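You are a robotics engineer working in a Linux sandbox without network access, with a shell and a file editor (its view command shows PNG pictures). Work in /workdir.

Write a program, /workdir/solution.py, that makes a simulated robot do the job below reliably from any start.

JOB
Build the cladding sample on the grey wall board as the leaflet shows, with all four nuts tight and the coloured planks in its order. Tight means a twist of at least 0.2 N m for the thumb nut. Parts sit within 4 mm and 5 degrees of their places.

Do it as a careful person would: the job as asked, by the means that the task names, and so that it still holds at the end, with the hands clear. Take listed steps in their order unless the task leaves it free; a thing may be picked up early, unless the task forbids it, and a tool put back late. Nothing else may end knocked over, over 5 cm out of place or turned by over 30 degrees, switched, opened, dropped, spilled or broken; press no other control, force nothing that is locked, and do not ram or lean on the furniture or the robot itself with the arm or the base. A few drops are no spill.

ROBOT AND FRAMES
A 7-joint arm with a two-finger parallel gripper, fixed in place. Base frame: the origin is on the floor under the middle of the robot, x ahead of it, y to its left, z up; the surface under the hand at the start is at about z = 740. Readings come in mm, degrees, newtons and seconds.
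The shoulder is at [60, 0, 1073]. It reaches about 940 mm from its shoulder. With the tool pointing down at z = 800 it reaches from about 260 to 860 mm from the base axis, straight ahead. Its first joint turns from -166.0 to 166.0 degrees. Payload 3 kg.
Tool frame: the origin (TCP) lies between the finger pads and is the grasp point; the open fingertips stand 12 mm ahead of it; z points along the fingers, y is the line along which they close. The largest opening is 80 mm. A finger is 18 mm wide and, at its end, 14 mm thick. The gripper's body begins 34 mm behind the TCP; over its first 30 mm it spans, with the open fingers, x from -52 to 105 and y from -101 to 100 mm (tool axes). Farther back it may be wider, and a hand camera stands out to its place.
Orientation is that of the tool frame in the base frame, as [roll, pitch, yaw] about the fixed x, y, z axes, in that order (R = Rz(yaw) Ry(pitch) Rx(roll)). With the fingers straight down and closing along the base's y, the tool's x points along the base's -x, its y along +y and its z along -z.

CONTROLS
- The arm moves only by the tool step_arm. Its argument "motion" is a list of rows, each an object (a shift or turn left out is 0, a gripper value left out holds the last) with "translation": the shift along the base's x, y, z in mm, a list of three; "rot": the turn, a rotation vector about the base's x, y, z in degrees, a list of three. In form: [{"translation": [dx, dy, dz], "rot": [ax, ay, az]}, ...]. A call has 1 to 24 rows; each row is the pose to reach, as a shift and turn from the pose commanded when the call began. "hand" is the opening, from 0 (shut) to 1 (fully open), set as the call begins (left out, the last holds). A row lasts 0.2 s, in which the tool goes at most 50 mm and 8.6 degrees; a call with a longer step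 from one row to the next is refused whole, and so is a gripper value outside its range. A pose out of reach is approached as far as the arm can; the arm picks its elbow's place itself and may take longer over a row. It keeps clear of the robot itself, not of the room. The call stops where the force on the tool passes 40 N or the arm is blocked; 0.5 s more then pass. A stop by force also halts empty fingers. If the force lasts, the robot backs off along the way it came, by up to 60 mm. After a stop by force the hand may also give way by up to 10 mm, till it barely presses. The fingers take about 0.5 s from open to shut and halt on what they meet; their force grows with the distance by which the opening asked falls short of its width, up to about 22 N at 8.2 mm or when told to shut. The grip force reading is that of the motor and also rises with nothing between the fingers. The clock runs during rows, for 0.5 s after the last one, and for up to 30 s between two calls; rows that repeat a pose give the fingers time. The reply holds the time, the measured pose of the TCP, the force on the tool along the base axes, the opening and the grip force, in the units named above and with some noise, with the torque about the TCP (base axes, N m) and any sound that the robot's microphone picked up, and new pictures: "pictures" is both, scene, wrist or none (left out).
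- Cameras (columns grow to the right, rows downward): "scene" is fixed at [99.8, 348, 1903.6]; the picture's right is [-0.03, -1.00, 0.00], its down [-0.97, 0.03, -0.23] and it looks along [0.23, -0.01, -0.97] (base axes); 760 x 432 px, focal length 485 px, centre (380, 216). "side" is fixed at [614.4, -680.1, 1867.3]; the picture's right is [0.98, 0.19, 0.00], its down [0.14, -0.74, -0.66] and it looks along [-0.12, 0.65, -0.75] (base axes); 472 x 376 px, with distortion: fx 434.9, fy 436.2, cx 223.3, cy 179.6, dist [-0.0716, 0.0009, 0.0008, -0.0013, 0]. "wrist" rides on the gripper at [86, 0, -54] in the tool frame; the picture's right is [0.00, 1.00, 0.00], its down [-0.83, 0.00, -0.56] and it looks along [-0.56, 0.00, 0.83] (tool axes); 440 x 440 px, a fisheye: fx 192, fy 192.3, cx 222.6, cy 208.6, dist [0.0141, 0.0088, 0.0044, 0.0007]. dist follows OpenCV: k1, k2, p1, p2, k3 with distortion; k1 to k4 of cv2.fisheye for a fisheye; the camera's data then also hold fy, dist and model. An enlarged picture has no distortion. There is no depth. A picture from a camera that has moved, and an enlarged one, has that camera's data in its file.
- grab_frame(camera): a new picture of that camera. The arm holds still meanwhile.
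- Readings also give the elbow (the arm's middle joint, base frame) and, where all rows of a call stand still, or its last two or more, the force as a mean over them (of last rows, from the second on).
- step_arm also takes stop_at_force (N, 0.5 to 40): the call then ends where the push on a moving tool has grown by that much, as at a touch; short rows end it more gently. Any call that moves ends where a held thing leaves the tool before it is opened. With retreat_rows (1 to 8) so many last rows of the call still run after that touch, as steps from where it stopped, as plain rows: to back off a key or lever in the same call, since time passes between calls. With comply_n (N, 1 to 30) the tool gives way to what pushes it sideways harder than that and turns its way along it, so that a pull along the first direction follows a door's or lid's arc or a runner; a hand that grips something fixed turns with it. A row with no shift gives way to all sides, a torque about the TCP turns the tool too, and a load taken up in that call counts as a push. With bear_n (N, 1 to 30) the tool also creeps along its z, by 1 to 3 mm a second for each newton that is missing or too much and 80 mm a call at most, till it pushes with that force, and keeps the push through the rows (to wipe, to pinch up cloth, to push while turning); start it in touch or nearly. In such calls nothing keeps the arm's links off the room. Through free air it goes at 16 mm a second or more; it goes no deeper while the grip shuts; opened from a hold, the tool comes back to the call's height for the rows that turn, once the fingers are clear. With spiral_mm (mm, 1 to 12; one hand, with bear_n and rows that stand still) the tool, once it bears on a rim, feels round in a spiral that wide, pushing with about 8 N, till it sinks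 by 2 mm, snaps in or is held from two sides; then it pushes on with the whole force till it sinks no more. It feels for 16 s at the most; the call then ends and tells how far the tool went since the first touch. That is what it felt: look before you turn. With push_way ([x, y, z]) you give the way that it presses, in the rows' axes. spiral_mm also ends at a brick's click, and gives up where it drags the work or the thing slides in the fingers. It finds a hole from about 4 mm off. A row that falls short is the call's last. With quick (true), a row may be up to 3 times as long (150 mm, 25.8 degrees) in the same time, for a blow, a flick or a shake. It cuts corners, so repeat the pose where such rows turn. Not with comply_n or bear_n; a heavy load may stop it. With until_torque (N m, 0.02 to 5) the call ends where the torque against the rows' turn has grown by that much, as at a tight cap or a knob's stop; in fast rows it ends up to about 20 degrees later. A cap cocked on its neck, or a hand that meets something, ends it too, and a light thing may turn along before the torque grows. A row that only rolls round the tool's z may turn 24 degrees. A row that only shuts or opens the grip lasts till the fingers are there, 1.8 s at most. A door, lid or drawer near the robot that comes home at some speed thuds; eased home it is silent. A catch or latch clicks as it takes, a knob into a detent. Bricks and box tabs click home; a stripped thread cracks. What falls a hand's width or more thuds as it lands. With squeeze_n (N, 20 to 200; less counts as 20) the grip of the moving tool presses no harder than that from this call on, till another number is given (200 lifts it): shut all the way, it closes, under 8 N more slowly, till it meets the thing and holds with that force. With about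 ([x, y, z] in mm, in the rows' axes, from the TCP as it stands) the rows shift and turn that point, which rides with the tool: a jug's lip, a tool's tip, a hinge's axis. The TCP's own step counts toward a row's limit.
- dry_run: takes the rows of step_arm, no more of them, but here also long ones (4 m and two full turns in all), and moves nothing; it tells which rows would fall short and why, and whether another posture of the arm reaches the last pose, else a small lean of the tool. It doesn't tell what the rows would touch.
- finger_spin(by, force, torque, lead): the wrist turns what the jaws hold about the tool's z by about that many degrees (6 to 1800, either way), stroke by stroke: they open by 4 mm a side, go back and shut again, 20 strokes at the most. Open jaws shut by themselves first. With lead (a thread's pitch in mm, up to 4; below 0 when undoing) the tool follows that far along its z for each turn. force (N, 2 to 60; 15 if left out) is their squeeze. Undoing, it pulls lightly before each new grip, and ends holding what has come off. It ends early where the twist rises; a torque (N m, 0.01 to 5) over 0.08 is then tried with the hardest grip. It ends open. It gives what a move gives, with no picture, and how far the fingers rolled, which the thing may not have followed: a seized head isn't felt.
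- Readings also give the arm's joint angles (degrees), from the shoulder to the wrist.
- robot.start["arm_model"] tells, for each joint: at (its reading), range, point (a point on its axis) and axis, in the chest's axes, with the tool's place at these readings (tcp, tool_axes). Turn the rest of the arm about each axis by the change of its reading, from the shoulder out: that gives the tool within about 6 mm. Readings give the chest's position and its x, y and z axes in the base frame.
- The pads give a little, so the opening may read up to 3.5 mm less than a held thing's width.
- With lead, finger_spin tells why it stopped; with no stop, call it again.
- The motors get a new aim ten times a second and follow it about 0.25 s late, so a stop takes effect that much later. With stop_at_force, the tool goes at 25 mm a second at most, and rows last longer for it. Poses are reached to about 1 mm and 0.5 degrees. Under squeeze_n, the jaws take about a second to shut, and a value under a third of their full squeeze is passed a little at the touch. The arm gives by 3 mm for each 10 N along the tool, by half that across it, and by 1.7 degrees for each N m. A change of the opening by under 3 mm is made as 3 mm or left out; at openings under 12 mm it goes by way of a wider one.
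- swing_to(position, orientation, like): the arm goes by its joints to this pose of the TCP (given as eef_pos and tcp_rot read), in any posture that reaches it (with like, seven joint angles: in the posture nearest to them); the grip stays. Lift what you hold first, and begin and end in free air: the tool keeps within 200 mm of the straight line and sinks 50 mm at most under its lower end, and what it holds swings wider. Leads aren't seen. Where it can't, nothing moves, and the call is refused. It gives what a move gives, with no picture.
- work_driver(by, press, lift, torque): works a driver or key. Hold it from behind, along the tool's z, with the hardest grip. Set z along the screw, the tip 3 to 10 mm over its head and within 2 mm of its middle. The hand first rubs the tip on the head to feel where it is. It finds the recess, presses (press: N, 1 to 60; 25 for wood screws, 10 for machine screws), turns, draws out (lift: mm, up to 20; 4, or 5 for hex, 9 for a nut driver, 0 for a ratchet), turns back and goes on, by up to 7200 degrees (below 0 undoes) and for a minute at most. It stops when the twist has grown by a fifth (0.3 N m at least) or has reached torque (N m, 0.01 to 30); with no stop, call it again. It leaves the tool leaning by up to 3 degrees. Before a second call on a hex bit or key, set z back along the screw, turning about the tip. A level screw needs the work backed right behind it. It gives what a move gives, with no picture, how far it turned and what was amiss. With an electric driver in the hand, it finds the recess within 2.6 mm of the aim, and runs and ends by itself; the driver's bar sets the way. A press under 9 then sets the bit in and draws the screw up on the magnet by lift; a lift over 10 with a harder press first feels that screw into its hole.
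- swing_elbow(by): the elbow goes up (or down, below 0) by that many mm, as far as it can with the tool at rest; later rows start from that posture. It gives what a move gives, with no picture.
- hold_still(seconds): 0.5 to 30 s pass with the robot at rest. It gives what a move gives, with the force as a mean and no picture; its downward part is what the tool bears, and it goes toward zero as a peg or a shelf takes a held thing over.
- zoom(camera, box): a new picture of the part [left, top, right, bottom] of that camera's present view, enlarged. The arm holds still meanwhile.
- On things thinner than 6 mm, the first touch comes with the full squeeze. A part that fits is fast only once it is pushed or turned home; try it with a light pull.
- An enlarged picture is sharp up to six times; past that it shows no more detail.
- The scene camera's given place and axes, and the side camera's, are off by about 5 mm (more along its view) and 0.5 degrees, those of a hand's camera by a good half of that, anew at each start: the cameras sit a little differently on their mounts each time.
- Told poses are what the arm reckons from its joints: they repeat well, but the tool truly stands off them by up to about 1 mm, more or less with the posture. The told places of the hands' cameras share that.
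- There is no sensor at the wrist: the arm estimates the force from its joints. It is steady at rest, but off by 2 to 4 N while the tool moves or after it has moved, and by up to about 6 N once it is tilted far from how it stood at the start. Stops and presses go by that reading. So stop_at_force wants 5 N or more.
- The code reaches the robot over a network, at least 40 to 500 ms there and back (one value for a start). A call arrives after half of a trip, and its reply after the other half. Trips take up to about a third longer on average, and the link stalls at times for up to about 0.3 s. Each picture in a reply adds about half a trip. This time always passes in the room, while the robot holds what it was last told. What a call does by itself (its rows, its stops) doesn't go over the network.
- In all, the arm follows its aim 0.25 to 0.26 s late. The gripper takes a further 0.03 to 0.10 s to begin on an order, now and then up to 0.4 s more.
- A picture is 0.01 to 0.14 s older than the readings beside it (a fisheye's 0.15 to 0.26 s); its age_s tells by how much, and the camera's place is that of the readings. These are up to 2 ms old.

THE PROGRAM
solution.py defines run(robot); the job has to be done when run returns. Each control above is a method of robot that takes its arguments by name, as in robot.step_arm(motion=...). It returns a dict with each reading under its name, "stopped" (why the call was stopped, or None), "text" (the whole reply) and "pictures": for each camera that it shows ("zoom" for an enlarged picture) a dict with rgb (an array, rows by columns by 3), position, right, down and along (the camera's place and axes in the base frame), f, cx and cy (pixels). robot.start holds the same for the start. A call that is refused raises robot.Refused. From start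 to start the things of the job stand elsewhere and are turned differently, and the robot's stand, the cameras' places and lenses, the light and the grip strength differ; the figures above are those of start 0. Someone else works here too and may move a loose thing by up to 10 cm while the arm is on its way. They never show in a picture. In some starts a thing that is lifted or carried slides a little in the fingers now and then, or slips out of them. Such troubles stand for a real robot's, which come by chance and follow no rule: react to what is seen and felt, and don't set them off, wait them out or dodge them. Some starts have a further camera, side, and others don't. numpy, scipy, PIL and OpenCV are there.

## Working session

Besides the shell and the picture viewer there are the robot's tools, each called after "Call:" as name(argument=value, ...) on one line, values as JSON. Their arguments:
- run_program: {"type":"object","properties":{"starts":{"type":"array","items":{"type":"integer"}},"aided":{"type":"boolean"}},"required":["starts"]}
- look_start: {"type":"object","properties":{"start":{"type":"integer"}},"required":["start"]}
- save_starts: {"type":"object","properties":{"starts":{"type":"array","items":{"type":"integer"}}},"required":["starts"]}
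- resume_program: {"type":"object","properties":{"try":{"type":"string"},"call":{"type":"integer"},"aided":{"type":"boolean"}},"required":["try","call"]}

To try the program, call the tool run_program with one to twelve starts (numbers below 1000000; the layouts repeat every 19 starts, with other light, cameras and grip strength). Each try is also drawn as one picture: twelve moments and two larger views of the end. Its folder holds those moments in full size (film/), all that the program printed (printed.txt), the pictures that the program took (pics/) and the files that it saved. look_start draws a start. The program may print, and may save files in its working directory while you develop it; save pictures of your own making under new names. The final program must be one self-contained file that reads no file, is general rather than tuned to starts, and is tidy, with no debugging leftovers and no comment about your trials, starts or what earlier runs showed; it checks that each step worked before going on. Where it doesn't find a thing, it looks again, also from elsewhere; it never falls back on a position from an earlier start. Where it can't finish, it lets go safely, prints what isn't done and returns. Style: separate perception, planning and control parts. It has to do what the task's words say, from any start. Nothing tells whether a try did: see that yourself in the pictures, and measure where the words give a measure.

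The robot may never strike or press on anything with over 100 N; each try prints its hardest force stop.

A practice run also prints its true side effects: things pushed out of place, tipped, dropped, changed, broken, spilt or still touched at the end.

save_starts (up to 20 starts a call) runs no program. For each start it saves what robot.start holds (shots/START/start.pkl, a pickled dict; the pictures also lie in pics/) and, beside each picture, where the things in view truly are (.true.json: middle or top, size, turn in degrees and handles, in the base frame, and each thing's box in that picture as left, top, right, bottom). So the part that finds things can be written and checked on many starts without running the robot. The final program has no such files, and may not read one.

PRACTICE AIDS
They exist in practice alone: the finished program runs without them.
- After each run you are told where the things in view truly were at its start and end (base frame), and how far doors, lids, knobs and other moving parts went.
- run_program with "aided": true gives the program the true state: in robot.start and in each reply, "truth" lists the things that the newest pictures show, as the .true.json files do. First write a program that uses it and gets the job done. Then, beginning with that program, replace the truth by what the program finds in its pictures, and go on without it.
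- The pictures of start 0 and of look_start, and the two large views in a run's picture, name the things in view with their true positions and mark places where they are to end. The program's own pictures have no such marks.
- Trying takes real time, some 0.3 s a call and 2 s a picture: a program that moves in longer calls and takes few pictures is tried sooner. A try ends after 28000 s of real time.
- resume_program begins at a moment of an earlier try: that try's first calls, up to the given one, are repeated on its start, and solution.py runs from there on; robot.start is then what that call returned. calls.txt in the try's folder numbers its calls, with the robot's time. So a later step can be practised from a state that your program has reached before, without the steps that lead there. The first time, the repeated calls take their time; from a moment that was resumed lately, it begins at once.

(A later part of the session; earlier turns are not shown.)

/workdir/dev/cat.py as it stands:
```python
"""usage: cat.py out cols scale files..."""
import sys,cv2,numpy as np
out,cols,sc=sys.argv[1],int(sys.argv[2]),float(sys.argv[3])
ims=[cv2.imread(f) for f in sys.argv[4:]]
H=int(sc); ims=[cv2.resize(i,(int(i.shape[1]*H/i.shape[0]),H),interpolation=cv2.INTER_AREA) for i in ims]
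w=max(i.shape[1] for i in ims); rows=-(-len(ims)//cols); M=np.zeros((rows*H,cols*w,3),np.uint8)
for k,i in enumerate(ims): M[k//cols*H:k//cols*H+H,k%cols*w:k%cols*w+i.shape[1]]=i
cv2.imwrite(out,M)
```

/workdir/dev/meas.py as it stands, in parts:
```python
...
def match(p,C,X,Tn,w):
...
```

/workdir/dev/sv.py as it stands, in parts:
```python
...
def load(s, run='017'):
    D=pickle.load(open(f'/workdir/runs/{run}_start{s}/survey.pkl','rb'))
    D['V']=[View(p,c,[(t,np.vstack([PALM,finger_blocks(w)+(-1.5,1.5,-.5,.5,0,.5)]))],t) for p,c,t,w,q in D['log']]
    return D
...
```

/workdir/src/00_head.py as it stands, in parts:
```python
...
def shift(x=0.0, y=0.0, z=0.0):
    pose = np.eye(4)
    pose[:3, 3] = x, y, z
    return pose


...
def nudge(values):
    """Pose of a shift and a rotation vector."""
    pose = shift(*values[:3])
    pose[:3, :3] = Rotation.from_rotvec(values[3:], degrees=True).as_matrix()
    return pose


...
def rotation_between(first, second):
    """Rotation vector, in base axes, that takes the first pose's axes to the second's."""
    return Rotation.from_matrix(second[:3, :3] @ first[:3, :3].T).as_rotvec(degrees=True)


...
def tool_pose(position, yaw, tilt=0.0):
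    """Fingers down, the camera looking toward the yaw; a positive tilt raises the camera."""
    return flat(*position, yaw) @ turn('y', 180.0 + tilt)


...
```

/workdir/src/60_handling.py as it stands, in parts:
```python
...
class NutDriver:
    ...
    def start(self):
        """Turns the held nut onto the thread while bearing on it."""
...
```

View /workdir/runs/028_start38/film.png

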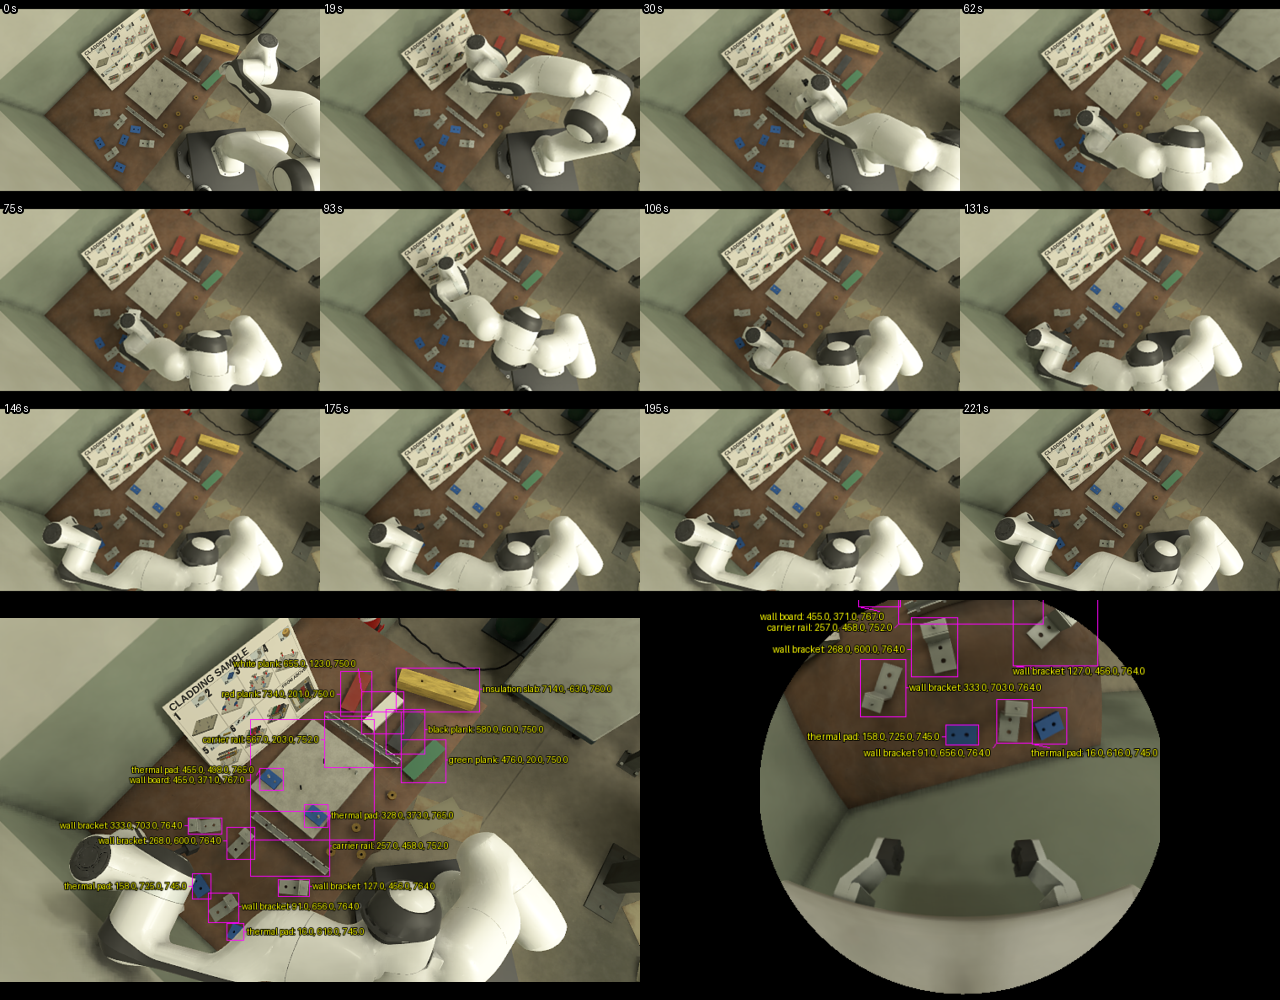

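```bash
cd /workdir; cat runs/028_start38/printed.txt | tail -5; ls runs/028_start38/film runs/028_start48/film; grep -n "^ \." runs/028_start48/calls.log | sed -n 95,130p | cut -c1-160
```

```text
EXC Unfinished('a pad could not be fitted')
calls 124 real 302 cpu 40
runs/028_start38/film:
00_0s.png
01_19s.png
02_30s.png
03_62s.png
04_75s.png
05_93s.png
06_106s.png
07_131s.png
08_146s.png
09_175s.png
10_195s.png
11_221s.png

runs/028_start48/film:
00_0s.png
01_25s.png
02_58s.png
03_81s.png
04_99s.png
05_124s.png
06_150s.png
07_190s.png
08_223s.png
09_277s.png
10_329s.png
11_405s.png
176: .135  2 {'hand': 0.65} p[412.5, 675.5, 842.4] w52.5 g0 F[0.7, 0.9, 0.9] T0.09  
177: .136  10 {'stop_at_force': 10.0} p[413.5, 675.3, 797.3] w52.5 g0 F[-0.7, 0.6, 1.7] T0.11  
178: .137  5 {'stop_at_force': 10.0} p[412.5, 674.6, 772.8] w52.5 g0 F[-0.7, -0.4, 1.3] T0.04  
180: .138  3 {'hand': 0.0} p[412.3, 674.7, 772.6] w39.5 g44 F[-1.3, -0.6, 1.2] T0.02  
181: .139  3 {'stop_at_force': 20.0} p[411.7, 674.9, 784.4] w39.5 g45 F[-0.9, 1.3, -0.6] T0.10  
183: .140  2  p[411.9, 674.5, 797.5] w39.5 g45 F[0.0, -0.3, 1.0] T0.12  
184: .141  18  p[608.1, 322.5, 837.1] w39.5 g45 F[1.0, 0.2, -0.6] T-0.04  
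187: .143  5 {'stop_at_force': 10.0} p[608.1, 322.6, 820.7] w39.5 g45 F[-1.1, 0.5, -0.5] T0.05  
188: .144  10 {'stop_at_force': 7.0} p[608.1, 322.5, 802.5] w39.5 g45 F[-1.1, 0.0, 4.1] T0.18  
190: .145  3 {'hand': 0.62} p[608.0, 322.3, 801.3] w49.7 g0 F[0.6, 1.3, 1.3] T0.18  
191: .146  3 {'stop_at_force': 20.0} p[608.1, 322.7, 813.1] w49.7 g0 F[0.1, 1.4, 0.1] T0.06  
193: .147  4  p[607.3, 322.7, 870.8] w49.7 g0 F[-0.8, 0.5, 0.1] T0.01  
200: .150  14 {'hand': 0.65} p[246.8, 682.8, 843.2] w52.5 g0 F[1.3, -0.1, 1.8] T0.02  
204: .153  2 {'hand': 0.65} p[247.3, 683.1, 842.7] w52.5 g0 F[1.6, -0.1, 3.0] T0.13  
205: .154  10 {'stop_at_force': 10.0} p[247.5, 683.1, 798.3] w52.5 g0 F[-0.6, 0.1, 0.7] T0.10  
206: .155  6 {'stop_at_force': 10.0} p[247.2, 682.9, 772.6] w52.5 g0 F[-1.1, -0.1, 0.6] T0.09  
208: .156  3 {'hand': 0.0} p[247.3, 682.8, 772.7] w39.5 g45 F[-1.2, -0.6, 0.3] T0.09  
209: .157  3 {'stop_at_force': 20.0} p[247.3, 683.0, 784.2] w39.5 g46 F[0.3, -0.4, -1.5] T0.19  
211: .158  2  p[247.1, 682.9, 797.2] w39.5 g46 F[-0.7, 1.2, -0.4] T0.05  
212: .159  13  p[402.0, 370.8, 836.5] w39.5 g46 F[-1.3, -0.1, 0.6] T0.02  
215: .161  5 {'stop_at_force': 10.0} p[402.9, 372.3, 820.9] w39.5 g45 F[0.1, 1.0, 0.7] T-0.02  
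216: .162  11 {'stop_at_force': 7.0} p[403.2, 371.2, 802.5] w39.5 g45 F[-1.5, 1.8, 6.7] T-0.01  
218: .163  3 {'hand': 0.62} p[403.1, 371.2, 802.4] w49.7 g0 F[-1.3, 1.1, 1.5] T0.03  
219: .164  3 {'stop_at_force': 20.0} p[403.5, 371.1, 811.8] w49.7 g0 F[0.0, -0.5, 1.0] T0.06  
221: .165  4  p[402.6, 370.7, 870.1] w49.7 g0 F[1.1, -0.3, 1.1] T0.02  
228: .168  13 {'hand': 0.23} p[43.2, 567.0, 862.4] w17.5 g0 F[-0.8, -0.1, 1.8] T-0.04  
232: .171  2 {'hand': 0.23} p[43.0, 567.0, 862.4] w17.5 g0 F[-1.5, -0.5, 0.6] T0.04  
233: .172  10 {'stop_at_force': 10.0} p[42.6, 566.8, 817.7] w17.5 g0 F[0.4, 0.8, 0.9] T0.03  
234: .173  5 {'stop_at_force': 10.0} p[42.8, 567.4, 792.5] w17.5 g0 F[1.5, 0.7, 0.6] T0.00  
236: .174  3 {'hand': 0.0} p[42.9, 567.3, 792.4] w4.9 g45 F[1.9, 0.8, 0.7] T0.01  
237: .175  3 {'stop_at_force': 20.0} p[43.3, 567.0, 804.4] w4.9 g45 F[0.0, -1.3, 0.8] T-0.03  
239: .176  2  p[43.7, 567.2, 817.5] w4.9 g45 F[0.2, 1.5, 0.4] T0.18  
240: .177  2  p[59.0, 567.6, 818.1] w4.9 g45 F[-0.3, -1.1, -0.6] T0.10  
242: .179  2  p[59.1, 568.5, 812.4] w4.9 g45 F[-0.6, 2.2, 0.4] T0.06  
243: .180  8 {'stop_at_force': 7.0} p[58.9, 568.6, 792.2] w4.9 g45 F[0.0, -0.8, 4.4] T0.10  
245: .181  3 {'hand': 0.19} p[58.8, 568.7, 792.4] w15.0 g0 F[-0.5, 0.2, 1.2] T0.03  
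```

```bash
cd /workdir; cat > solution.py <<'EOF'
import numpy as np
def show(t,r): print(t,r['eef_pos'],r['tcp_rot'],r['joint angles'] if 'joint angles' in r else [ (k,v) for k,v in r.items() if 'joint' in k],r['elbow'],r['stopped'],r['time'])
def run(robot):
    r=robot.start; print([k for k in r]); show('start',r)
    r=robot.swing_elbow(by=300); show('up',r); print(r['text'][:300])
    r=robot.swing_elbow(by=300); show('up',r); print(r['text'][:300])
EOF
python3 -c "
import pickle;d=pickle.load(open('shots/'+__import__('os').listdir('shots')[0]+'/start.pkl','rb'));print(d['arm_model']);print([k for k in d])"
```

```text
{'at': [31.12, -16.34, 0.01, 137.38, -0.01, 58.98, 31.13], 'range': [[-164.0, 164.0], [-99.0, 99.0], [-164.0, 164.0], [6.0, 174.0], [-164.0, 164.0], [-33.0, 179.0], [-209.0, 119.0]], 'point': [[60.0, 0.0, 0.0], [60.0, 0.0, 0.0], [-16.1, -46.0, 303.2], [51.7, -5.0, 326.4], [369.7, 187.1, 199.2], [369.7, 187.1, 199.2], [445.0, 232.6, 92.1]], 'axis': [[0.0, 0.0, 1.0], [-0.5169, 0.856, 0.0], [-0.2409, -0.1454, 0.9596], [-0.5171, 0.8559, -0.0001], [0.7334, 0.443, -0.5156], [-0.5172, 0.8559, -0.0002], [-0.0001, -0.0004, -1.0]], 'slides': [False, False, False, False, False, False, False], 'tcp': [445.0, 232.5, -7.9], 'tool_axes': [[-1.0, -0.0002, 0.0001], [-0.0002, 1.0, -0.0004], [-0.0001, -0.0004, -1.0]]}
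['stopped', 'text', 'time', 'eef_pos', 'tcp_rot', 'contact_force', 'torque', 'gripper_width', 'gripper_force', 'joint angles', 'elbow', 'chest position', 'chest axes', 'pictures', 'arm_model']
```

Call:
resume_program(try="028_start38", call=66)

```text
start 38: the program ran to its end; ended at 131 s after 2 calls; force stops 0; side effects: none; picture: runs/029_start38/film.png
truly, at the start (base frame, mm): wall board middle [455.0, 371.0, 767.0], turned -45.0 degrees; thermal pad middle [216.0, 516.0, 745.0], turned -14.0 degrees; wall bracket middle [127.0, 456.0, 764.0], turned -12.0 degrees; thermal pad middle [16.0, 616.0, 745.0], turned 151.0 degrees; wall bracket middle [333.0, 703.0, 764.0], turned -177.0 degrees; thermal pad middle [158.0, 725.0, 745.0], turned 119.0 degrees; wall bracket middle [91.0, 656.0, 764.0], turned 29.0 degrees; thermal pad middle [160.0, 585.0, 745.0], turned -117.0 degrees; wall bracket middle [268.0, 600.0, 764.0], turned 40.0 degrees; insulation slab middle [714.0, -63.0, 760.0], turned -116.0 degrees; carrier rail middle [257.0, 458.0, 752.0], turned 47.0 degrees; carrier rail middle [567.0, 203.0, 752.0], turned 48.0 degrees; white plank middle [655.0, 123.0, 750.0], turned -50.0 degrees; green plank middle [476.0, 20.0, 750.0], turned -52.0 degrees; red plank middle [734.0, 201.0, 750.0], turned 149.0 degrees; black plank middle [580.0, 60.0, 750.0], turned -41.0 degrees
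truly, at the end (base frame, mm): wall board middle [455.0, 371.0, 767.0], turned -45.0 degrees; thermal pad middle [455.0, 498.0, 765.0], turned -45.0 degrees; wall bracket middle [127.0, 456.0, 764.0], turned -12.0 degrees; thermal pad middle [16.0, 616.0, 745.0], turned 151.0 degrees; wall bracket middle [333.0, 703.0, 764.0], turned -177.0 degrees; thermal pad middle [158.0, 725.0, 745.0], turned 119.0 degrees; wall bracket middle [91.0, 656.0, 764.0], turned 29.0 degrees; thermal pad middle [328.0, 373.0, 765.0], turned 135.0 degrees; wall bracket middle [268.0, 600.0, 764.0], turned 40.0 degrees; insulation slab middle [714.0, -63.0, 760.0], turned -116.0 degrees; carrier rail middle [257.0, 458.0, 752.0], turned 47.0 degrees; carrier rail middle [567.0, 203.0, 752.0], turned 48.0 degrees; white plank middle [655.0, 123.0, 750.0], turned -50.0 degrees; green plank middle [476.0, 20.0, 750.0], turned -52.0 degrees; red plank middle [734.0, 201.0, 750.0], turned 149.0 degrees; black plank middle [580.0, 60.0, 750.0], turned -41.0 degrees
['stopped', 'text', 'time', 'eef_pos', 'tcp_rot', 'contact_force', 'torque', 'gripper_width', 'gripper_force', 'joint angles', 'elbow', 'chest position', 'chest axes', '2.95 times; it has an f, cx and cy of its own', 'pictures', 'arm_model']
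start [328.4, 372.6, 843.4] [179.9, -0.2, -134.8] [-51.0, -35.0, 111.1, 140.8, 56.2, 40.3, -29.8] [-9.9, 208.0, 1315.0] None 127.7
up [328.7, 372.7, 843.7] [179.9, -0.1, -134.8] [-76.0, -16.4, 134.0, 144.0, 26.8, 27.0, -10.2] [82.9, 154.0, 1360.1] None 129.6
time: 129.6
eef_pos: [328.7, 372.7, 843.7]
tcp_rot: [179.9, -0.1, -134.8]
contact_force: [3.3, -1.7, 0.7]
torque: [0.14, 0.38, -0.27]
gripper_width: 49.1
gripper_force: 0.0
joint angles: [-76.0, -16.4, 134.0, 144.0, 26.8, 27.0, -10.2]
elbow: [82.9, 154.0, 1360.1]
out of reach, approached as far as t
up [328.5, 372.6, 843.5] [179.9, -0.1, -134.8] [-95.7, -12.4, 152.1, 144.9, 14.1, 24.9, -1.2] [111.9, 135.1, 1365.9] None 131.2
time: 131.2
eef_pos: [328.5, 372.6, 843.5]
tcp_rot: [179.9, -0.1, -134.8]
contact_force: [1.5, -1.0, -0.1]
torque: [0.09, 0.22, -0.29]
gripper_width: 49.1
gripper_force: 0.0
joint angles: [-95.7, -12.4, 152.1, 144.9, 14.1, 24.9, -1.2]
elbow: [111.9, 135.1, 1365.9]
out of reach, approached as far as
```

Call:
resume_program(try="028_start48", call=205)

```text
start 48: the program ran to its end; ended at 345 s after 2 calls; force stops 0; side effects: none; picture: runs/030_start48/film.png
truly, at the start (base frame, mm): wall board middle [506.0, 347.0, 767.0], turned -45.0 degrees; thermal pad middle [210.0, 414.0, 745.0], turned 116.0 degrees; wall bracket middle [45.0, 536.0, 764.0], turned -176.0 degrees; thermal pad middle [123.0, 470.0, 745.0], turned 56.0 degrees; wall bracket middle [207.0, 539.0, 764.0], turned -13.0 degrees; thermal pad middle [388.0, 577.0, 745.0], turned 102.0 degrees; wall bracket middle [255.0, 665.0, 764.0], turned -158.0 degrees; thermal pad middle [237.0, 321.0, 745.0], turned 16.0 degrees; wall bracket middle [428.0, 687.0, 764.0], turned -53.0 degrees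; insulation slab middle [768.0, -25.0, 760.0], turned 44.0 degrees; carrier rail middle [369.0, 465.0, 752.0], turned 44.0 degrees; carrier rail middle [635.0, 202.0, 752.0], turned 45.0 degrees; white plank middle [721.0, 119.0, 750.0], turned -41.0 degrees; green plank middle [592.0, 7.0, 750.0], turned -27.0 degrees; red plank middle [897.0, 197.0, 750.0], turned -60.0 degrees; black plank middle [669.0, 65.0, 750.0], turned -48.0 degrees
truly, at the end (base frame, mm): wall board middle [506.0, 347.0, 767.0], turned -45.0 degrees; thermal pad middle [507.0, 221.0, 765.0], turned 135.0 degrees; wall bracket middle [515.0, 230.0, 794.0], turned 135.0 degrees; thermal pad middle [632.0, 347.0, 765.0], turned -45.0 degrees; wall bracket middle [496.0, 464.0, 794.0], turned -46.0 degrees; thermal pad middle [379.0, 348.0, 765.0], turned 135.0 degrees; wall bracket middle [389.0, 357.0, 794.0], turned 135.0 degrees; thermal pad middle [505.0, 474.0, 765.0], turned -45.0 degrees; wall bracket middle [622.0, 337.0, 794.0], turned -45.0 degrees; insulation slab middle [768.0, -25.0, 760.0], turned 44.0 degrees; carrier rail middle [369.0, 465.0, 752.0], turned 44.0 degrees; carrier rail middle [635.0, 202.0, 752.0], turned 45.0 degrees; white plank middle [721.0, 119.0, 750.0], turned -41.0 degrees; green plank middle [592.0, 7.0, 750.0], turned -27.0 degrees; red plank middle [897.0, 197.0, 750.0], turned -60.0 degrees; black plank middle [669.0, 65.0, 750.0], turned -48.0 degrees
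['stopped', 'text', 'time', 'eef_pos', 'tcp_rot', 'contact_force', 'torque', 'gripper_width', 'gripper_force', 'joint angles', 'elbow', 'out of reach, approached as far as the arm can', "joints allow a turn about the tool's z of", 'chest position', 'chest axes', 'pictures', 'arm_model']
start [503.5, 179.4, 849.7] [180.0, 12.2, -142.1] [47.9, 31.3, -38.4, 118.6, -133.0, -32.9, 118.4] [244.8, 129.0, 1309.1] None 342.6
up [503.5, 179.5, 849.5] [180.0, 12.1, -142.1] [48.0, 31.4, -38.4, 118.6, -133.1, -32.9, 118.5] [244.8, 129.0, 1309.1] None 343.7
time: 343.7
eef_pos: [503.5, 179.5, 849.5]
tcp_rot: [180.0, 12.1, -142.1]
contact_force: [-0.7, -0.1, 0.3]
torque: [0.16, 0.15, 0.04]
gripper_width: 38.5
gripper_force: 0.1
joint angles: [48.0, 31.4, -38.4, 118.6, -133.1, -32.9, 118.5]
elbow: [244.8, 129.0, 1309.1]
out of reach, approached as far as
up [503.5, 179.5, 849.6] [180.0, 12.1, -142.1] [48.0, 31.4, -38.4, 118.6, -133.1, -32.9, 118.5] [244.8, 129.0, 1309.1] None 344.8
time: 344.8
eef_pos: [503.5, 179.5, 849.6]
tcp_rot: [180.0, 12.1, -142.1]
contact_force: [-0.9, 0.1, 0.4]
torque: [0.14, 0.12, 0.04]
gripper_width: 38.5
gripper_force: 0.1
joint angles: [48.0, 31.4, -38.4, 118.6, -133.1, -32.9, 118.5]
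elbow: [244.8, 129.0, 1309.1]
out of reach, approached as far as
```

```bash
cd /workdir; cat > dev/fk.py <<'EOF'
from lib import *
d=pickle.load(open('/workdir/shots/'+os.listdir('/workdir/shots')[0]+'/start.pkl','rb')); M=d['arm_model']
def fk(q):
    T=np.eye(4)
    for a,p,ax,qq in zip(M['at'],M['point'],M['axis'],q):
        T=T@shift(*p)@nudge([0,0,0,*(np.array(ax)*(qq-a))])@shift(*-np.array(p))
    E=shift(*M['tcp']); E[:3,:3]=np.array(M['tool_axes']).T
    return shift(z=1073)@T@E
def ik(P,like,w=1e-2,fix=None):
    def r(q): 
        T=fk(q); return np.r_[(T-P)[:3,3],3*rotation_between(P,T),w*(q-like),[] if fix is None else [q[2]-fix]]
    return least_squares(r,like).x
if __name__=='__main__':
  for r in (300,400,480,550,650,760):
    P=tool_pose((60+r,0,850),0); q0=ik(P,np.array([0,0,0,120,0,50,0.]),fix=0)
    for s in (20,30,45,70):
        q=q0
        for t in np.linspace(0,s,6)[1:]: q=ik(P,q,fix=t)
        like=q.copy(); like[[0,2,4,6]]=0
        q1=ik(P,like)
        dev=np.array([(fk(q+(q1-q)*t)-P)[:3,3] for t in np.linspace(0,1,9)])
        print(r,s,np.round(q),np.round(q1),'dev',np.round(dev[np.argmax(np.linalg.norm(dev,axis=1))],1))
EOF
python3 dev/fk.py
```

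```text
300 20 [-16. -12.  20. 174.  13.  18.  -9.] [  0. -11.  -0. 174.   0.  17.  -0.] dev [ 0.6 -0.   0.7]
300 30 [-24. -12.  30. 173.  20.  18. -13.] [  0. -11.  -0. 174.   0.  17.  -0.] dev [ 1.5 -0.1  1.8]
300 45 [-35. -14.  45. 173.  30.  20. -20.] [  0. -11.  -0. 174.   0.  17.  -0.] dev [ 3.6 -0.4  4.6]
300 70 [-55. -22.  70. 170.  51.  27. -34.] [  0. -11.  -0. 174.   0.  17.  -0.] dev [11.  -0.8 18.1]
400 20 [-21.   3.  20. 156.  -2.  21.   2.] [ -0.   2.   0. 156.   0.  21.  -0.] dev [-0.2 -0.  -0.3]
400 30 [-31.   3.  30. 156.  -4.  21.   3.] [ -0.   2.   0. 156.   0.  21.  -0.] dev [-0.4 -0.1 -0.7]
400 45 [-46.   4.  45. 156.  -7.  21.   5.] [ -0.   2.   0. 156.   0.  21.  -0.] dev [-1.2 -0.3 -2.1]
400 70 [-74.   9.  70. 156. -21.  23.  15.] [ -0.   2.   0. 156.   0.  21.  -0.] dev [ -7.9  -2.  -13.5]
480 20 [-21.  13.  20. 141. -10.  27.   7.] [ -0.  12.   0. 141.   0.  26.  -0.] dev [-0.9 -0.  -1.8]
480 30 [-32.  14.  30. 141. -16.  27.  11.] [ -0.  12.   0. 141.   0.  26.  -0.] dev [-2.2 -0.  -4.5]
480 45 [-48.  18.  45. 140. -26.  29.  19.] [ -0.  12.   0. 141.   0.  26.  -0.] dev [ -6.8   0.4 -13.1]
480 70 [-74.  39.  70. 137. -58.  45.  39.] [ -0.  12.   0. 141.   0.  26.  -0.] dev [-46.5  13.6 -66.1]
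550 20 [-21.  22.  20. 127. -14.  33.  10.] [ -0.  21.   0. 127.   0.  32.  -0.] dev [-1.5  0.2 -3.3]
550 30 [-31.  24.  30. 127. -21.  34.  15.] [ -0.  21.   0. 127.   0.  32.  -0.] dev [-3.9  0.7 -8.2]
550 45 [-46.  30.  45. 126. -35.  38.  24.] [ -0.  21.   0. 127.   0.  32.  -0.] dev [-11.8   3.4 -22.7]
550 70 [-67.  53.  70. 122. -65.  57.  40.] [ -0.  21.   0. 127.   0.  32.  -0.] dev [-60.8  28.9 -86.5]
650 20 [-18.  36.  20. 104. -17.  43.  11.] [ -0.  34.  -0. 104.   0.  42.  -0.] dev [-2.4  0.6 -5.4]
650 30 [-27.  39.  30. 103. -26.  45.  16.] [ -0.  34.  -0. 104.   0.  42.  -0.] dev [ -6.    2.3 -12.9]
650 45 [-40.  45.  45. 102. -41.  50.  24.] [ -0.  34.   0. 104.   0.  42.   0.] dev [-16.4   9.  -32.6]
650 70 [-55.  67.  70.  99. -68.  68.  36.] [ -0.  34.   0. 104.   0.  42.   0.] dev [-60.6  45.6 -94.4]
760 20 [-13.  56.  20.  68. -19.  59.   9.] [-0. 54. -0. 69.  0. 58.  0.] dev [-2.7  1.2 -6.3]
760 30 [-19.  58.  30.  68. -29.  61.  13.] [-0. 54. -0. 69.  0. 58.  0.] dev [ -6.3   3.9 -14.2]
760 45 [-27.  64.  45.  66. -44.  66.  18.] [-0. 54.  0. 69.  0. 58.  0.] dev [-15.1  13.5 -32. ]
760 70 [-36.  78.  70.  65. -70.  78.  24.] [-0. 54.  0. 69. -0. 58.  0.] dev [-40.5  50.4 -73.4]
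```

```bash
cd /workdir; grep -H "SETBACK" runs/028_start{39,40,41,42,43,44,45,46,47,49}/events.log | cut -c6-200; echo; for s in 39 40 41 42 43 44 45 46 47 48 49; do python3 - <<EOF
import re
o=[]
for l in open('runs/028_start$s/events.log'):
    m=re.match(r'\[(\d+).*inhand (.*) d\[(.*)\] sup(\S+)',l)
    if m:
        v=[float(x) for x in m[3].split()]
        if max(map(abs,v[:3]))>2.5 or max(map(abs,v[3:]))>3 or float(m[4])<.6: o.append('%s %s [%s] %s'%m.groups())
print($s,o)
EOF
done; python3 dev/cat.py pics/a.png 4 330 runs/028_start49/v0160_round?b.jpg runs/028_start42/v*_round?b.jpg runs/028_start43/v*_round?b.jpg
```

```text
028_start40/events.log:[35 64s] SETBACK the fingers did not close on the pad
028_start41/events.log:[35 62s] SETBACK the fingers did not close on the pad
028_start42/events.log:[94 186s] SETBACK the pad slipped out of the fingers at 523.9 441.6 803.9 -0.2 0.4 -32.2
028_start42/events.log:    pickle.dump(state(job),open('s%04d.pkl'%R[0].n,'wb')); log('SETBACK '+str(s)+(' at '+f2(six(s.part.pose)) if isinstance(s,Mislaid) else '')); return old2(job,s)
028_start43/events.log:[61 100s] SETBACK the pad slipped out of the fingers at 650.7 296.2 800.0 0.1 0.3 -39.9
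028_start43/events.log:    pickle.dump(state(job),open('s%04d.pkl'%R[0].n,'wb')); log('SETBACK '+str(s)+(' at '+f2(six(s.part.pose)) if isinstance(s,Mislaid) else '')); return old2(job,s)
028_start45/events.log:[548 1042s] SETBACK the rail does not go onto its seat
028_start45/events.log:[672 1240s] SETBACK the black plank slipped out of the fingers at 445.3 116.3 853.4 -0.2 -0.1 135.6
028_start47/events.log:[57 106s] SETBACK the pad slipped out of the fingers at 328.8 625.9 819.6 0.0 -0.1 -56.1
028_start49/events.log:[35 66s] SETBACK the fingers did not close on the pad
028_start49/events.log:[144 249s] SETBACK the bracket slipped out of the fingers at 399.8 531.9 833.7 0.0 -0.1 18.9

39 []
40 ['535 rail [15.6 -0.2 -0.0 0.0 -0.2 -0.1] 0.70', '541 rail [5.7 0.0 -0.1 -0.0 0.2 -0.0] 0.84']
41 []
42 []
43 ['38 pad [0.5 -0.0 4.7 -0.0 -0.9 0.2] 1.00']
44 ['496 slab [-0.8 -0.0 8.2 -0.0 -0.3 0.2] 1.00']
45 []
46 []
47 []
48 ['83 pad [-0.9 -0.0 3.9 0.0 0.5 0.2] 1.00', '100 pad [-0.1 -0.0 5.1 -0.0 -0.3 0.1] 0.99']
49 []
```

View /workdir/pics/a.png

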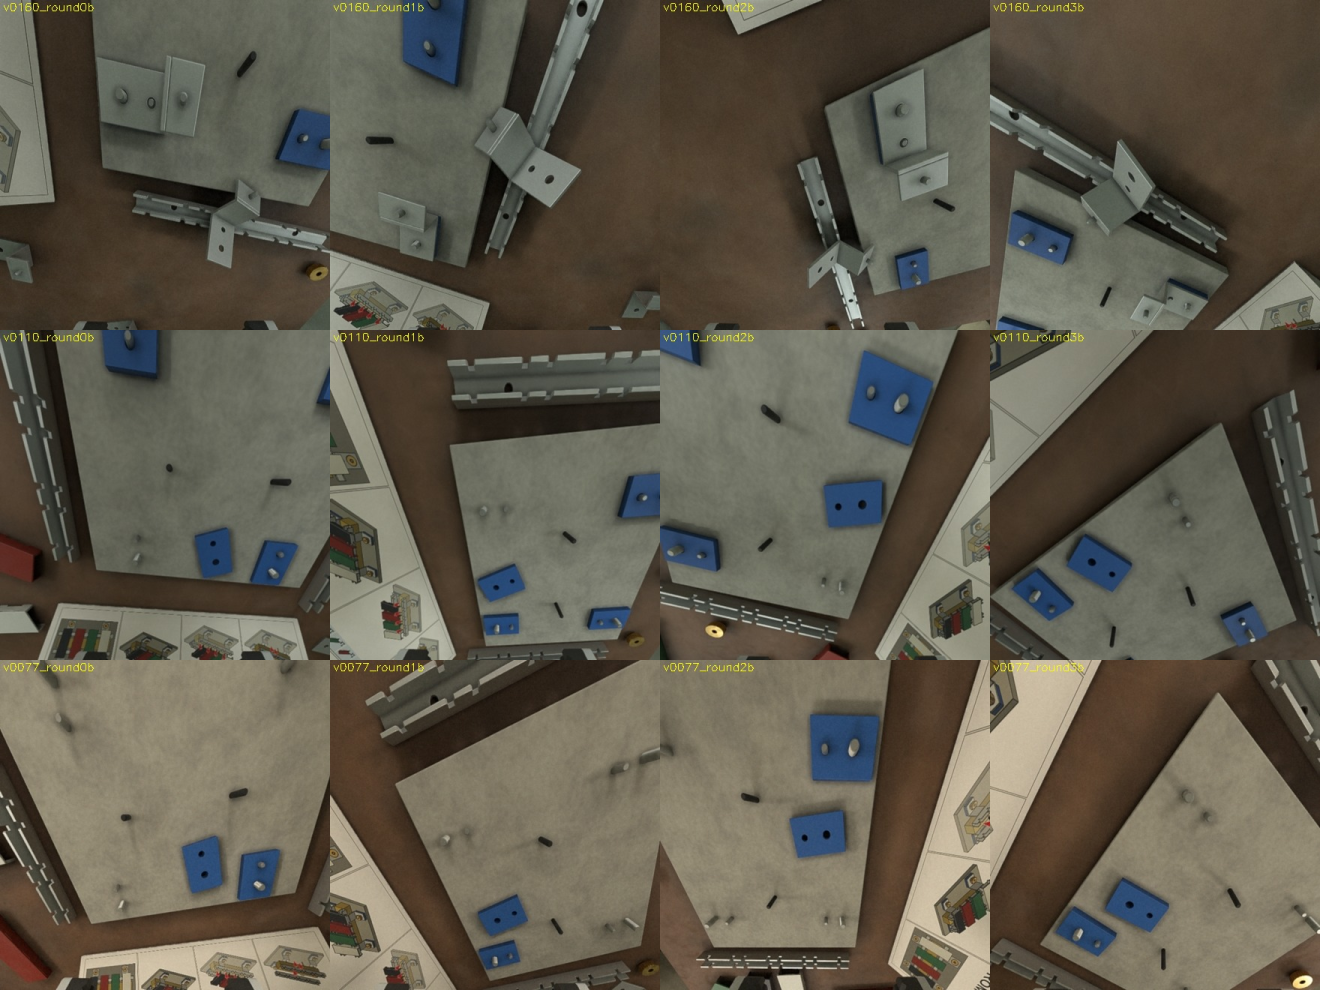

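```bash
cd /workdir; for s in 40 41 49; do grep -A14 "^ .31 \|^ .32 " runs/028_start$s/calls.log | head -16 | cut -c1-170; echo; done; grep "40 N" runs/028_start40/calls.log | cut -c1-200
```

```text
 .31  2 {'hand': 0.65} p[223.2, 311.2, 823.6] w52.0 g0 F[1.2, 0.9, -1.1] T-0.02  
 .32  10 {'stop_at_force': 10.0} p[223.8, 310.9, 779.1] w52.0 g0 F[-0.4, 2.1, -0.8] T0.00  
 .33  6 {'stop_at_force': 10.0} p[223.3, 310.9, 752.7] w52.0 g0 F[-0.4, 0.0, 0.6] T0.18  
[33 60s] feel False off[-0.1 -0.0 -0.9] w52.0
 .34  3 {'hand': 0.0} p[223.4, 310.7, 752.7] w0.0 g30 F[-0.4, -0.1, 0.4] T0.16  
 .35  3 {'hand': 0.65} p[223.4, 310.7, 752.7] w52.0 g0 F[-0.6, -0.2, 0.5] T0.17  
[35 64s] SETBACK the fingers did not close on the pad
 .36  3 {'stop_at_force': 20.0} p[223.6, 311.1, 764.8] w52.0 g0 F[-0.2, 0.3, -0.5] T-0.06  
[36 65s] feel False off[0.2 0.2 -0.8] w52.0
 .37  4  p[223.1, 310.9, 822.9] w52.0 g0 F[2.1, 1.0, 0.1] T-0.12  
[38 66s] take_in cpu0.5 missing []
[38 66s] ADVANCE pad
[38 66s] plan pad seat c0.3 tilt-0 tw93 s0.00 w40 p6.0 at 283.4 309.9 740.0 -122.5 348.1 385.1 760.0 136.9 cpu0.2
 .39  3 {'hand': 0.65} p[283.4, 309.9, 823.5] w52.0 g0 F[2.0, 1.1, 0.4] T0.08  
[40 69s] take_in cpu0.3 missing []
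[41 69s] close pad d[0.1 0.1 0.0 -0.0] sup1.00 n176

 .31  2 {'hand': 0.65} p[255.0, 600.0, 823.7] w52.0 g0 F[-0.4, 0.2, 0.4] T-0.03  
 .32  11 {'stop_at_force': 10.0} p[254.5, 599.6, 778.9] w52.0 g0 F[-1.1, 2.5, 0.9] T0.10  
 .33  6 {'stop_at_force': 10.0} p[254.7, 599.7, 753.4] w52.0 g0 F[-0.3, 1.0, 1.3] T0.13  
[33 59s] feel False off[-0.1 0.0 -0.3] w52.0
 .34  3 {'hand': 0.0} p[254.8, 599.6, 753.3] w0.0 g17 F[-0.3, 1.4, 1.4] T0.15  
 .35  3 {'hand': 0.65} p[254.7, 599.7, 753.3] w52.2 g0 F[-0.2, 1.3, 1.2] T0.16  
[35 62s] SETBACK the fingers did not close on the pad
 .36  3 {'stop_at_force': 20.0} p[254.8, 599.7, 765.2] w52.2 g0 F[-1.0, 2.2, -1.2] T-0.19  
[36 63s] feel False off[-0.0 0.0 -0.5] w52.2
 .37  4  p[255.2, 599.4, 823.4] w52.2 g0 F[0.0, 1.9, -0.8] T-0.05  
[38 64s] take_in cpu1.5 missing []
[38 64s] ADVANCE pad
[38 64s] plan pad seat c0.2 tilt-0 tw-32 s0.00 w40 p6.0 at 297.5 644.1 740.0 -52.6 563.4 443.2 760.0 -41.4 cpu0.1
 .39  3 {'hand': 0.65} p[297.9, 644.3, 823.2] w52.2 g0 F[-1.4, 0.2, 0.8] T-0.03  
[40 68s] take_in cpu1.2 missing []
[41 68s] close pad d[0.1 -0.1 0.0 0.0] sup1.00 n176

 .31  2 {'hand': 0.65} p[301.4, 289.0, 823.7] w52.0 g0 F[0.3, 0.0, 0.5] T-0.03  
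 .32  11 {'stop_at_force': 10.0} p[300.9, 288.5, 778.0] w52.0 g0 F[-0.3, -1.0, 1.8] T0.00  
 .33  5 {'stop_at_force': 10.0} p[301.4, 288.7, 753.1] w52.0 g0 F[0.2, -1.6, 1.9] T0.24  
[33 63s] feel False off[0.3 0.2 -0.0] w52.0
 .34  3 {'hand': 0.0} p[301.4, 288.6, 753.2] w0.0 g25 F[0.0, -1.6, 1.8] T0.23  
 .35  3 {'hand': 0.65} p[301.4, 288.6, 753.2] w52.2 g0 F[0.5, -1.6, 1.8] T0.22  
[35 66s] SETBACK the fingers did not close on the pad
 .36  3 {'stop_at_force': 20.0} p[301.4, 288.1, 765.1] w52.2 g0 F[0.6, 0.3, -1.2] T-0.16  
[36 68s] feel False off[0.3 -0.4 -0.0] w52.2
 .37  4  p[301.3, 288.3, 823.3] w52.2 g0 F[-0.8, -0.3, -0.9] T-0.11  
[38 69s] take_in cpu0.6 missing []
[38 69s] ADVANCE pad
[38 69s] plan pad seat c0.2 tilt-0 tw9 s0.00 w40 p6.0 at 356.8 247.5 740.0 -41.6 515.3 502.8 760.0 -42.6 cpu0.2
 .39  3 {'hand': 0.65} p[357.9, 248.2, 823.4] w52.2 g0 F[-0.7, 0.3, 0.1] T-0.12  
[40 72s] take_in cpu0.5 missing []
[41 72s] close pad d[-0.1 0.1 0.0 0.0] sup1.00 n176

 .109  3 {'hand': 0.61} p[601.0, 393.3, 772.4] w49.0 g0 F[-0.7, 0.2, -0.8] T0.06 stopped in row 1: the force on the tool passed its limit at 40 N (the  
```

```bash
cd /workdir; awk '/^\[5[0-9][0-9] /' runs/028_start45/events.log | grep -v "take_in\|feel" | cut -c1-150 | head -40; grep "onboard bracket" runs/028_start45/events.log | cut -c1-150
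```

```text
[500 926s] board d[-0.0 -0.3 -0.0 0.1] sup0.93 n900 cpu0.2
[500 926s] onboard slab d[0.2 0.2 -0.1 0.1 -0.2 0.1] z-0.1 sup1.00 n362
[500 926s] ADVANCE rail
[500 926s] plan rail seat c2.3 tilt-0 tw161 s0.03 w22 p3.0 at 289.4 500.0 740.0 47.6 437.1 387.8 810.0 -45.9 cpu0.2
[503 930s] close rail d[3.6 -0.1 0.0 0.2] sup0.80 n900
[503 930s] plan rail seat c1.9 tilt-0 tw162 s0.04 w22 p2.9 at 292.0 502.6 740.0 47.8 437.1 387.8 810.0 -45.9 cpu0.3
[511 945s] inhand rail d[-0.3 0.0 -0.0 0.0 0.0 0.2] sup0.63 n773 cpu0.9
[511 945s] board d[-0.1 0.5 -0.5 0.0] sup0.90 n900 cpu0.3
[517 952s] inhand rail d[-0.7 -0.0 0.1 -0.0 -0.0 -0.0] sup0.61 n780 cpu0.9
[517 952s] board d[0.1 0.0 -0.3 -0.1] sup0.89 n900 cpu0.3
[523 960s] inhand rail d[-1.0 -0.0 -0.0 -0.0 -0.1 -0.0] sup0.62 n776 cpu0.9
[523 960s] board d[0.1 0.1 -0.1 0.0] sup0.90 n900 cpu0.3
[530 986s] inhand rail d[-1.0 -0.1 -0.0 -0.0 -0.4 -0.1] sup0.61 n774 cpu1.0
[530 986s] board d[0.0 -0.2 -0.3 -0.0] sup0.88 n900 cpu0.3
[536 993s] inhand rail d[-0.1 0.0 0.0 -0.0 -0.1 0.0] sup0.62 n776 cpu0.9
[536 993s] board d[-0.2 -0.2 -0.4 0.0] sup0.91 n900 cpu0.3
[543 1018s] inhand rail d[-0.4 0.0 0.3 -0.0 -0.5 0.0] sup0.64 n773 cpu0.8
[543 1018s] board d[0.6 0.1 -0.4 -0.0] sup0.90 n900 cpu0.3
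[548 1042s] SETBACK the rail does not go onto its seat
[552 1047s] inhand rail d[0.1 -0.0 0.2 -0.0 -0.6 0.0] sup0.67 n772 cpu0.8
[560 1057s] close rail d[-1.3 0.5 0.0 -0.0] sup0.77 n900
[563 1060s] ADVANCE rail
[563 1060s] plan rail seat c0.5 tilt-0 tw84 s0.00 w22 p6.0 at 322.8 313.2 740.0 134.1 437.6 387.7 810.0 134.1 cpu0.2
[566 1063s] close rail d[0.1 -0.2 0.0 0.0] sup0.90 n900
[566 1063s] plan rail seat c0.4 tilt-0 tw84 s0.00 w22 p6.0 at 322.2 313.6 740.0 134.0 437.6 387.7 810.0 134.1 cpu0.3
[574 1077s] inhand rail d[-0.3 -0.1 -0.0 -0.0 -0.1 0.2] sup0.76 n758 cpu0.9
[574 1077s] board d[-0.6 -0.3 -0.2 0.0] sup0.91 n900 cpu0.3
[581 1088s] board d[0.0 0.4 -0.0 -0.0] sup0.88 n900 cpu0.4
[581 1088s] onboard rail d[0.5 0.0 0.4 0.0 -0.0 -0.0] z50.4 sup0.87 n900
[581 1088s] ADVANCE rail
[581 1088s] plan rail seat c5.5 tilt-0 tw13 s0.00 w22 p1.8 at 595.4 294.1 740.0 43.7 501.9 451.3 810.0 134.2 cpu0.1
[584 1092s] close rail d[-1.5 -3.6 0.0 0.1] sup0.86 n746
[584 1092s] plan rail seat c2.9 tilt-0 tw13 s0.00 w22 p3.5 at 596.8 290.4 740.0 43.8 501.9 451.3 810.0 134.2 cpu0.1
[592 1108s] inhand rail d[-1.5 -0.2 -0.2 -0.0 -0.0 -0.1] sup0.82 n603 cpu0.9
[592 1108s] board d[0.5 0.2 0.1 0.1] sup0.93 n900 cpu0.4
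[599 1118s] board d[-0.5 0.3 0.4 0.0] sup0.93 n900 cpu0.5
[599 1118s] onboard rail d[-0.2 -0.3 0.6 -0.0 0.3 0.1] z50.6 sup0.94 n806
[599 1118s] ADVANCE white plank
[599 1118s] plan white plank DRAG c3.5 tilt-22 tw0 s0.40 w0 p0.0 at 824.4 347.0 740.0 131.2 -60.0 0.0 0.0 cpu1.3
[119 202s] onboard bracket d[0.1 0.5 -0.5 -0.1 -0.0 -0.0] z9.5 sup0.73 n305
[120 202s] onboard bracket d[0.1 -0.0 0.0 0.0 0.0 -0.1] z10.0 sup0.71 n305
[137 229s] onboard bracket d[0.0 0.1 0.2 0.1 0.0 0.0] z10.2 sup0.75 n305
[138 229s] onboard bracket d[0.0 -0.0 0.0 0.0 0.0 0.0] z10.0 sup0.74 n305
[155 256s] onboard bracket d[0.1 0.1 0.4 0.2 0.1 -0.3] z10.4 sup0.77 n201
[156 256s] onboard bracket d[0.0 0.1 0.0 0.0 0.0 -0.1] z10.0 sup0.74 n201
[173 282s] onboard bracket d[-0.0 0.2 0.4 0.3 0.1 0.0] z10.4 sup0.79 n201
[174 282s] onboard bracket d[-0.0 0.1 0.0 0.0 0.0 0.1] z10.0 sup0.82 n201
[250 431s] onboard bracket d[0.1 -0.3 -0.3 0.0 0.0 -0.5] z9.7 sup0.68 n258; thumb nut d[-0.7 0.8 -1.5 0.0 0.0 0.0] z12.5 sup0.99 n173
[330 589s] onboard bracket d[0.0 -0.2 0.1 0.0 0.0 -0.0] z10.1 sup0.70 n272; thumb nut d[-0.1 0.4 -0.5 0.0 0.0 0.0] z13.5 sup0.98 n173
[409 749s] onboard bracket d[-0.5 0.0 -0.0 0.0 0.0 0.7] z10.0 sup0.70 n236; thumb nut d[-0.4 0.6 -1.0 0.0 0.0 0.0] z13.0 sup0.98 n172
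[483 894s] onboard bracket d[-0.4 -0.0 0.2 0.0 0.0 0.2] z10.2 sup0.71 n233; thumb nut d[-0.2 0.2 -0.6 0.0 0.0 -0.0] z13.4 sup0.95 n172
```

```bash
cd /workdir; grep -B12 -A5 "^ .109 " runs/028_start40/calls.log | cut -c1-190; cat runs/028_start40/printed.txt; grep -h "hardest" -r runs/028_start40/*.txt | head -3; awk '/^\[(599|6[0-9][0-9]) /' runs/028_start45/events.log | grep -v "take_in\|feel\|\] board" | cut -c1-150
```

```text
[100 170s] feel False off[0.1 0.2 0.3] w52.2
 .101  3 {'hand': 0.0} p[296.5, 686.3, 753.9] w39.1 g38 F[3.0, -1.1, -1.1] T0.08  
 .102  3 {'stop_at_force': 20.0} p[296.5, 686.0, 765.8] w39.1 g38 F[0.9, -1.5, -2.2] T-0.13  
[102 172s] feel False off[-0.4 -0.5 0.2] w39.1
 .103  2  p[296.8, 686.2, 778.9] w39.1 g39 F[-0.2, 0.7, -0.6] T-0.03  
 .104  24  p[533.9, 457.9, 817.9] w39.1 g38 F[1.6, -0.7, -1.0] T-0.15  
 .105  7  p[601.5, 392.3, 817.8] w39.1 g38 F[0.7, 0.7, 1.3] T0.04  
[106 181s] inhand pad d[0.2 -0.0 0.2 0.0 -0.4 0.0] sup0.99 n148 cpu0.1
[106 181s] board d[-0.6 0.0 -0.2 -0.3] sup0.91 n119 cpu0.0
 .107  5 {'stop_at_force': 10.0} p[602.0, 392.3, 802.0] w39.1 g37 F[2.0, -0.7, 1.6] T-0.03  
 .108  16 {'stop_at_force': 7.0} p[601.7, 393.2, 773.8] w39.1 g38 F[-1.5, -1.0, 3.2] T-0.01  
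[108 187s] feel False off[0.1 0.4 2.2] w39.1
 .109  3 {'hand': 0.61} p[601.0, 393.3, 772.4] w49.0 g0 F[-0.7, 0.2, -0.8] T0.06 stopped in row 1: the force on the tool passed its limit at 40 N (the  
 .110  3 {'stop_at_force': 20.0} p[600.7, 393.4, 784.3] w49.0 g0 F[-0.1, 1.5, -1.6] T-0.19  
[110 189s] feel False off[-0.3 0.1 -0.1] w49.0
 .111  4  p[601.3, 393.1, 842.5] w49.0 g0 F[1.7, -0.8, -0.2] T-0.07  
[112 191s] board d[-0.3 0.3 0.1 -0.0] sup0.88 n291 cpu0.0
[112 191s] onboard pad d[-0.1 0.0 0.3 0.4 0.0 -0.0] z0.3 sup0.92 n176
calls 634 real 2249 cpu 58
[599 1118s] onboard rail d[-0.2 -0.3 0.6 -0.0 0.3 0.1] z50.6 sup0.94 n806
[599 1118s] ADVANCE white plank
[599 1118s] plan white plank DRAG c3.5 tilt-22 tw0 s0.40 w0 p0.0 at 824.4 347.0 740.0 131.2 -60.0 0.0 0.0 cpu1.3
[602 1124s] close white plank d[0.1 -0.3 0.0 -0.3] sup0.99 n302
[602 1124s] plan white plank DRAG c3.6 tilt-22 tw0 s0.43 w0 p0.0 at 825.2 347.6 740.0 131.0 -60.0 0.0 0.0 cpu1.2
[611 1140s] close white plank d[0.3 -0.9 0.0 0.0] sup0.99 n302
[611 1140s] ADVANCE white plank
[611 1140s] plan white plank seat c1.9 tilt12 tw105 s0.63 w48 p5.4 at 767.1 348.2 740.0 131.1 400.9 491.2 820.0 44.0 cpu0.1
[614 1145s] close white plank d[-0.3 -0.2 0.0 0.1] sup1.00 n200
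[614 1145s] plan white plank seat c1.6 tilt12 tw105 s0.64 w48 p5.4 at 767.5 348.1 740.0 131.1 400.9 491.2 820.0 44.0 cpu0.1
[622 1159s] inhand white plank d[-1.9 0.0 1.7 -0.0 0.1 0.1] sup1.00 n148 cpu0.3
[628 1168s] onboard white plank d[0.2 0.0 -0.9 -0.0 -0.4 -0.7] z59.1 sup1.00 n222
[628 1168s] ADVANCE green plank
[628 1168s] plan green plank seat c3.8 tilt-0 tw39 s0.00 w48 p6.0 at 755.0 -2.6 740.0 38.7 447.0 444.1 820.0 43.7 cpu0.1
[631 1172s] close green plank d[-0.4 -0.3 0.0 -0.1] sup0.95 n258
[631 1172s] plan green plank seat c2.7 tilt-0 tw39 s0.00 w48 p6.0 at 755.0 -3.0 740.0 38.6 447.0 444.1 820.0 43.7 cpu0.1
[639 1188s] inhand green plank d[-0.2 0.0 0.3 -0.0 -0.4 0.1] sup0.89 n234 cpu0.3
[645 1197s] onboard green plank d[0.1 0.2 -1.2 0.0 -0.1 0.4] z58.8 sup0.97 n258
[645 1197s] ADVANCE red plank
[645 1197s] plan red plank seat c3.2 tilt-0 tw-67 s0.00 w48 p6.0 at 745.1 264.9 740.0 134.0 492.4 396.7 820.0 -136.1 cpu0.1
[648 1201s] close red plank d[-0.3 -0.3 0.0 0.3] sup0.76 n258
[648 1201s] plan red plank seat c2.5 tilt-0 tw-67 s0.00 w48 p6.0 at 745.5 264.9 740.0 134.3 492.4 396.7 820.0 -136.1 cpu0.1
[656 1215s] inhand red plank d[0.1 0.0 0.0 0.0 0.1 -0.0] sup0.91 n234 cpu0.3
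[662 1224s] onboard red plank d[-0.8 -0.3 -0.9 0.1 0.1 -0.1] z59.1 sup0.97 n258
[662 1224s] ADVANCE black plank
[662 1224s] plan black plank seat c3.0 tilt-0 tw-62 s0.00 w48 p6.0 at 445.1 116.5 740.0 135.3 538.5 349.5 820.0 -136.0 cpu0.1
[665 1228s] close black plank d[0.7 -0.2 0.0 0.1] sup0.76 n258
[665 1228s] plan black plank seat c2.4 tilt-0 tw-62 s0.00 w48 p6.0 at 445.8 116.7 740.0 135.3 538.5 349.5 820.0 -136.0 cpu0.1
[672 1240s] SETBACK the black plank slipped out of the fingers at 445.3 116.3 853.4 -0.2 -0.1 135.6
[687 1253s] round at 445.3 116.3 750.0
[687 1253s] ADVANCE black plank
[687 1253s] plan black plank seat c2.7 tilt-0 tw115 s0.00 w48 p6.0 at 444.5 133.8 740.0 133.7 538.5 349.5 820.0 44.0 cpu0.1
[690 1257s] close black plank d[0.2 0.3 0.0 -0.0] sup0.77 n258
[690 1257s] plan black plank seat c2.4 tilt-0 tw114 s0.00 w48 p6.0 at 444.0 134.7 740.0 133.7 538.5 349.5 820.0 44.0 cpu0.1
[698 1271s] inhand black plank d[-0.2 0.1 0.5 0.0 0.1 -0.4] sup0.88 n234 cpu0.3
```

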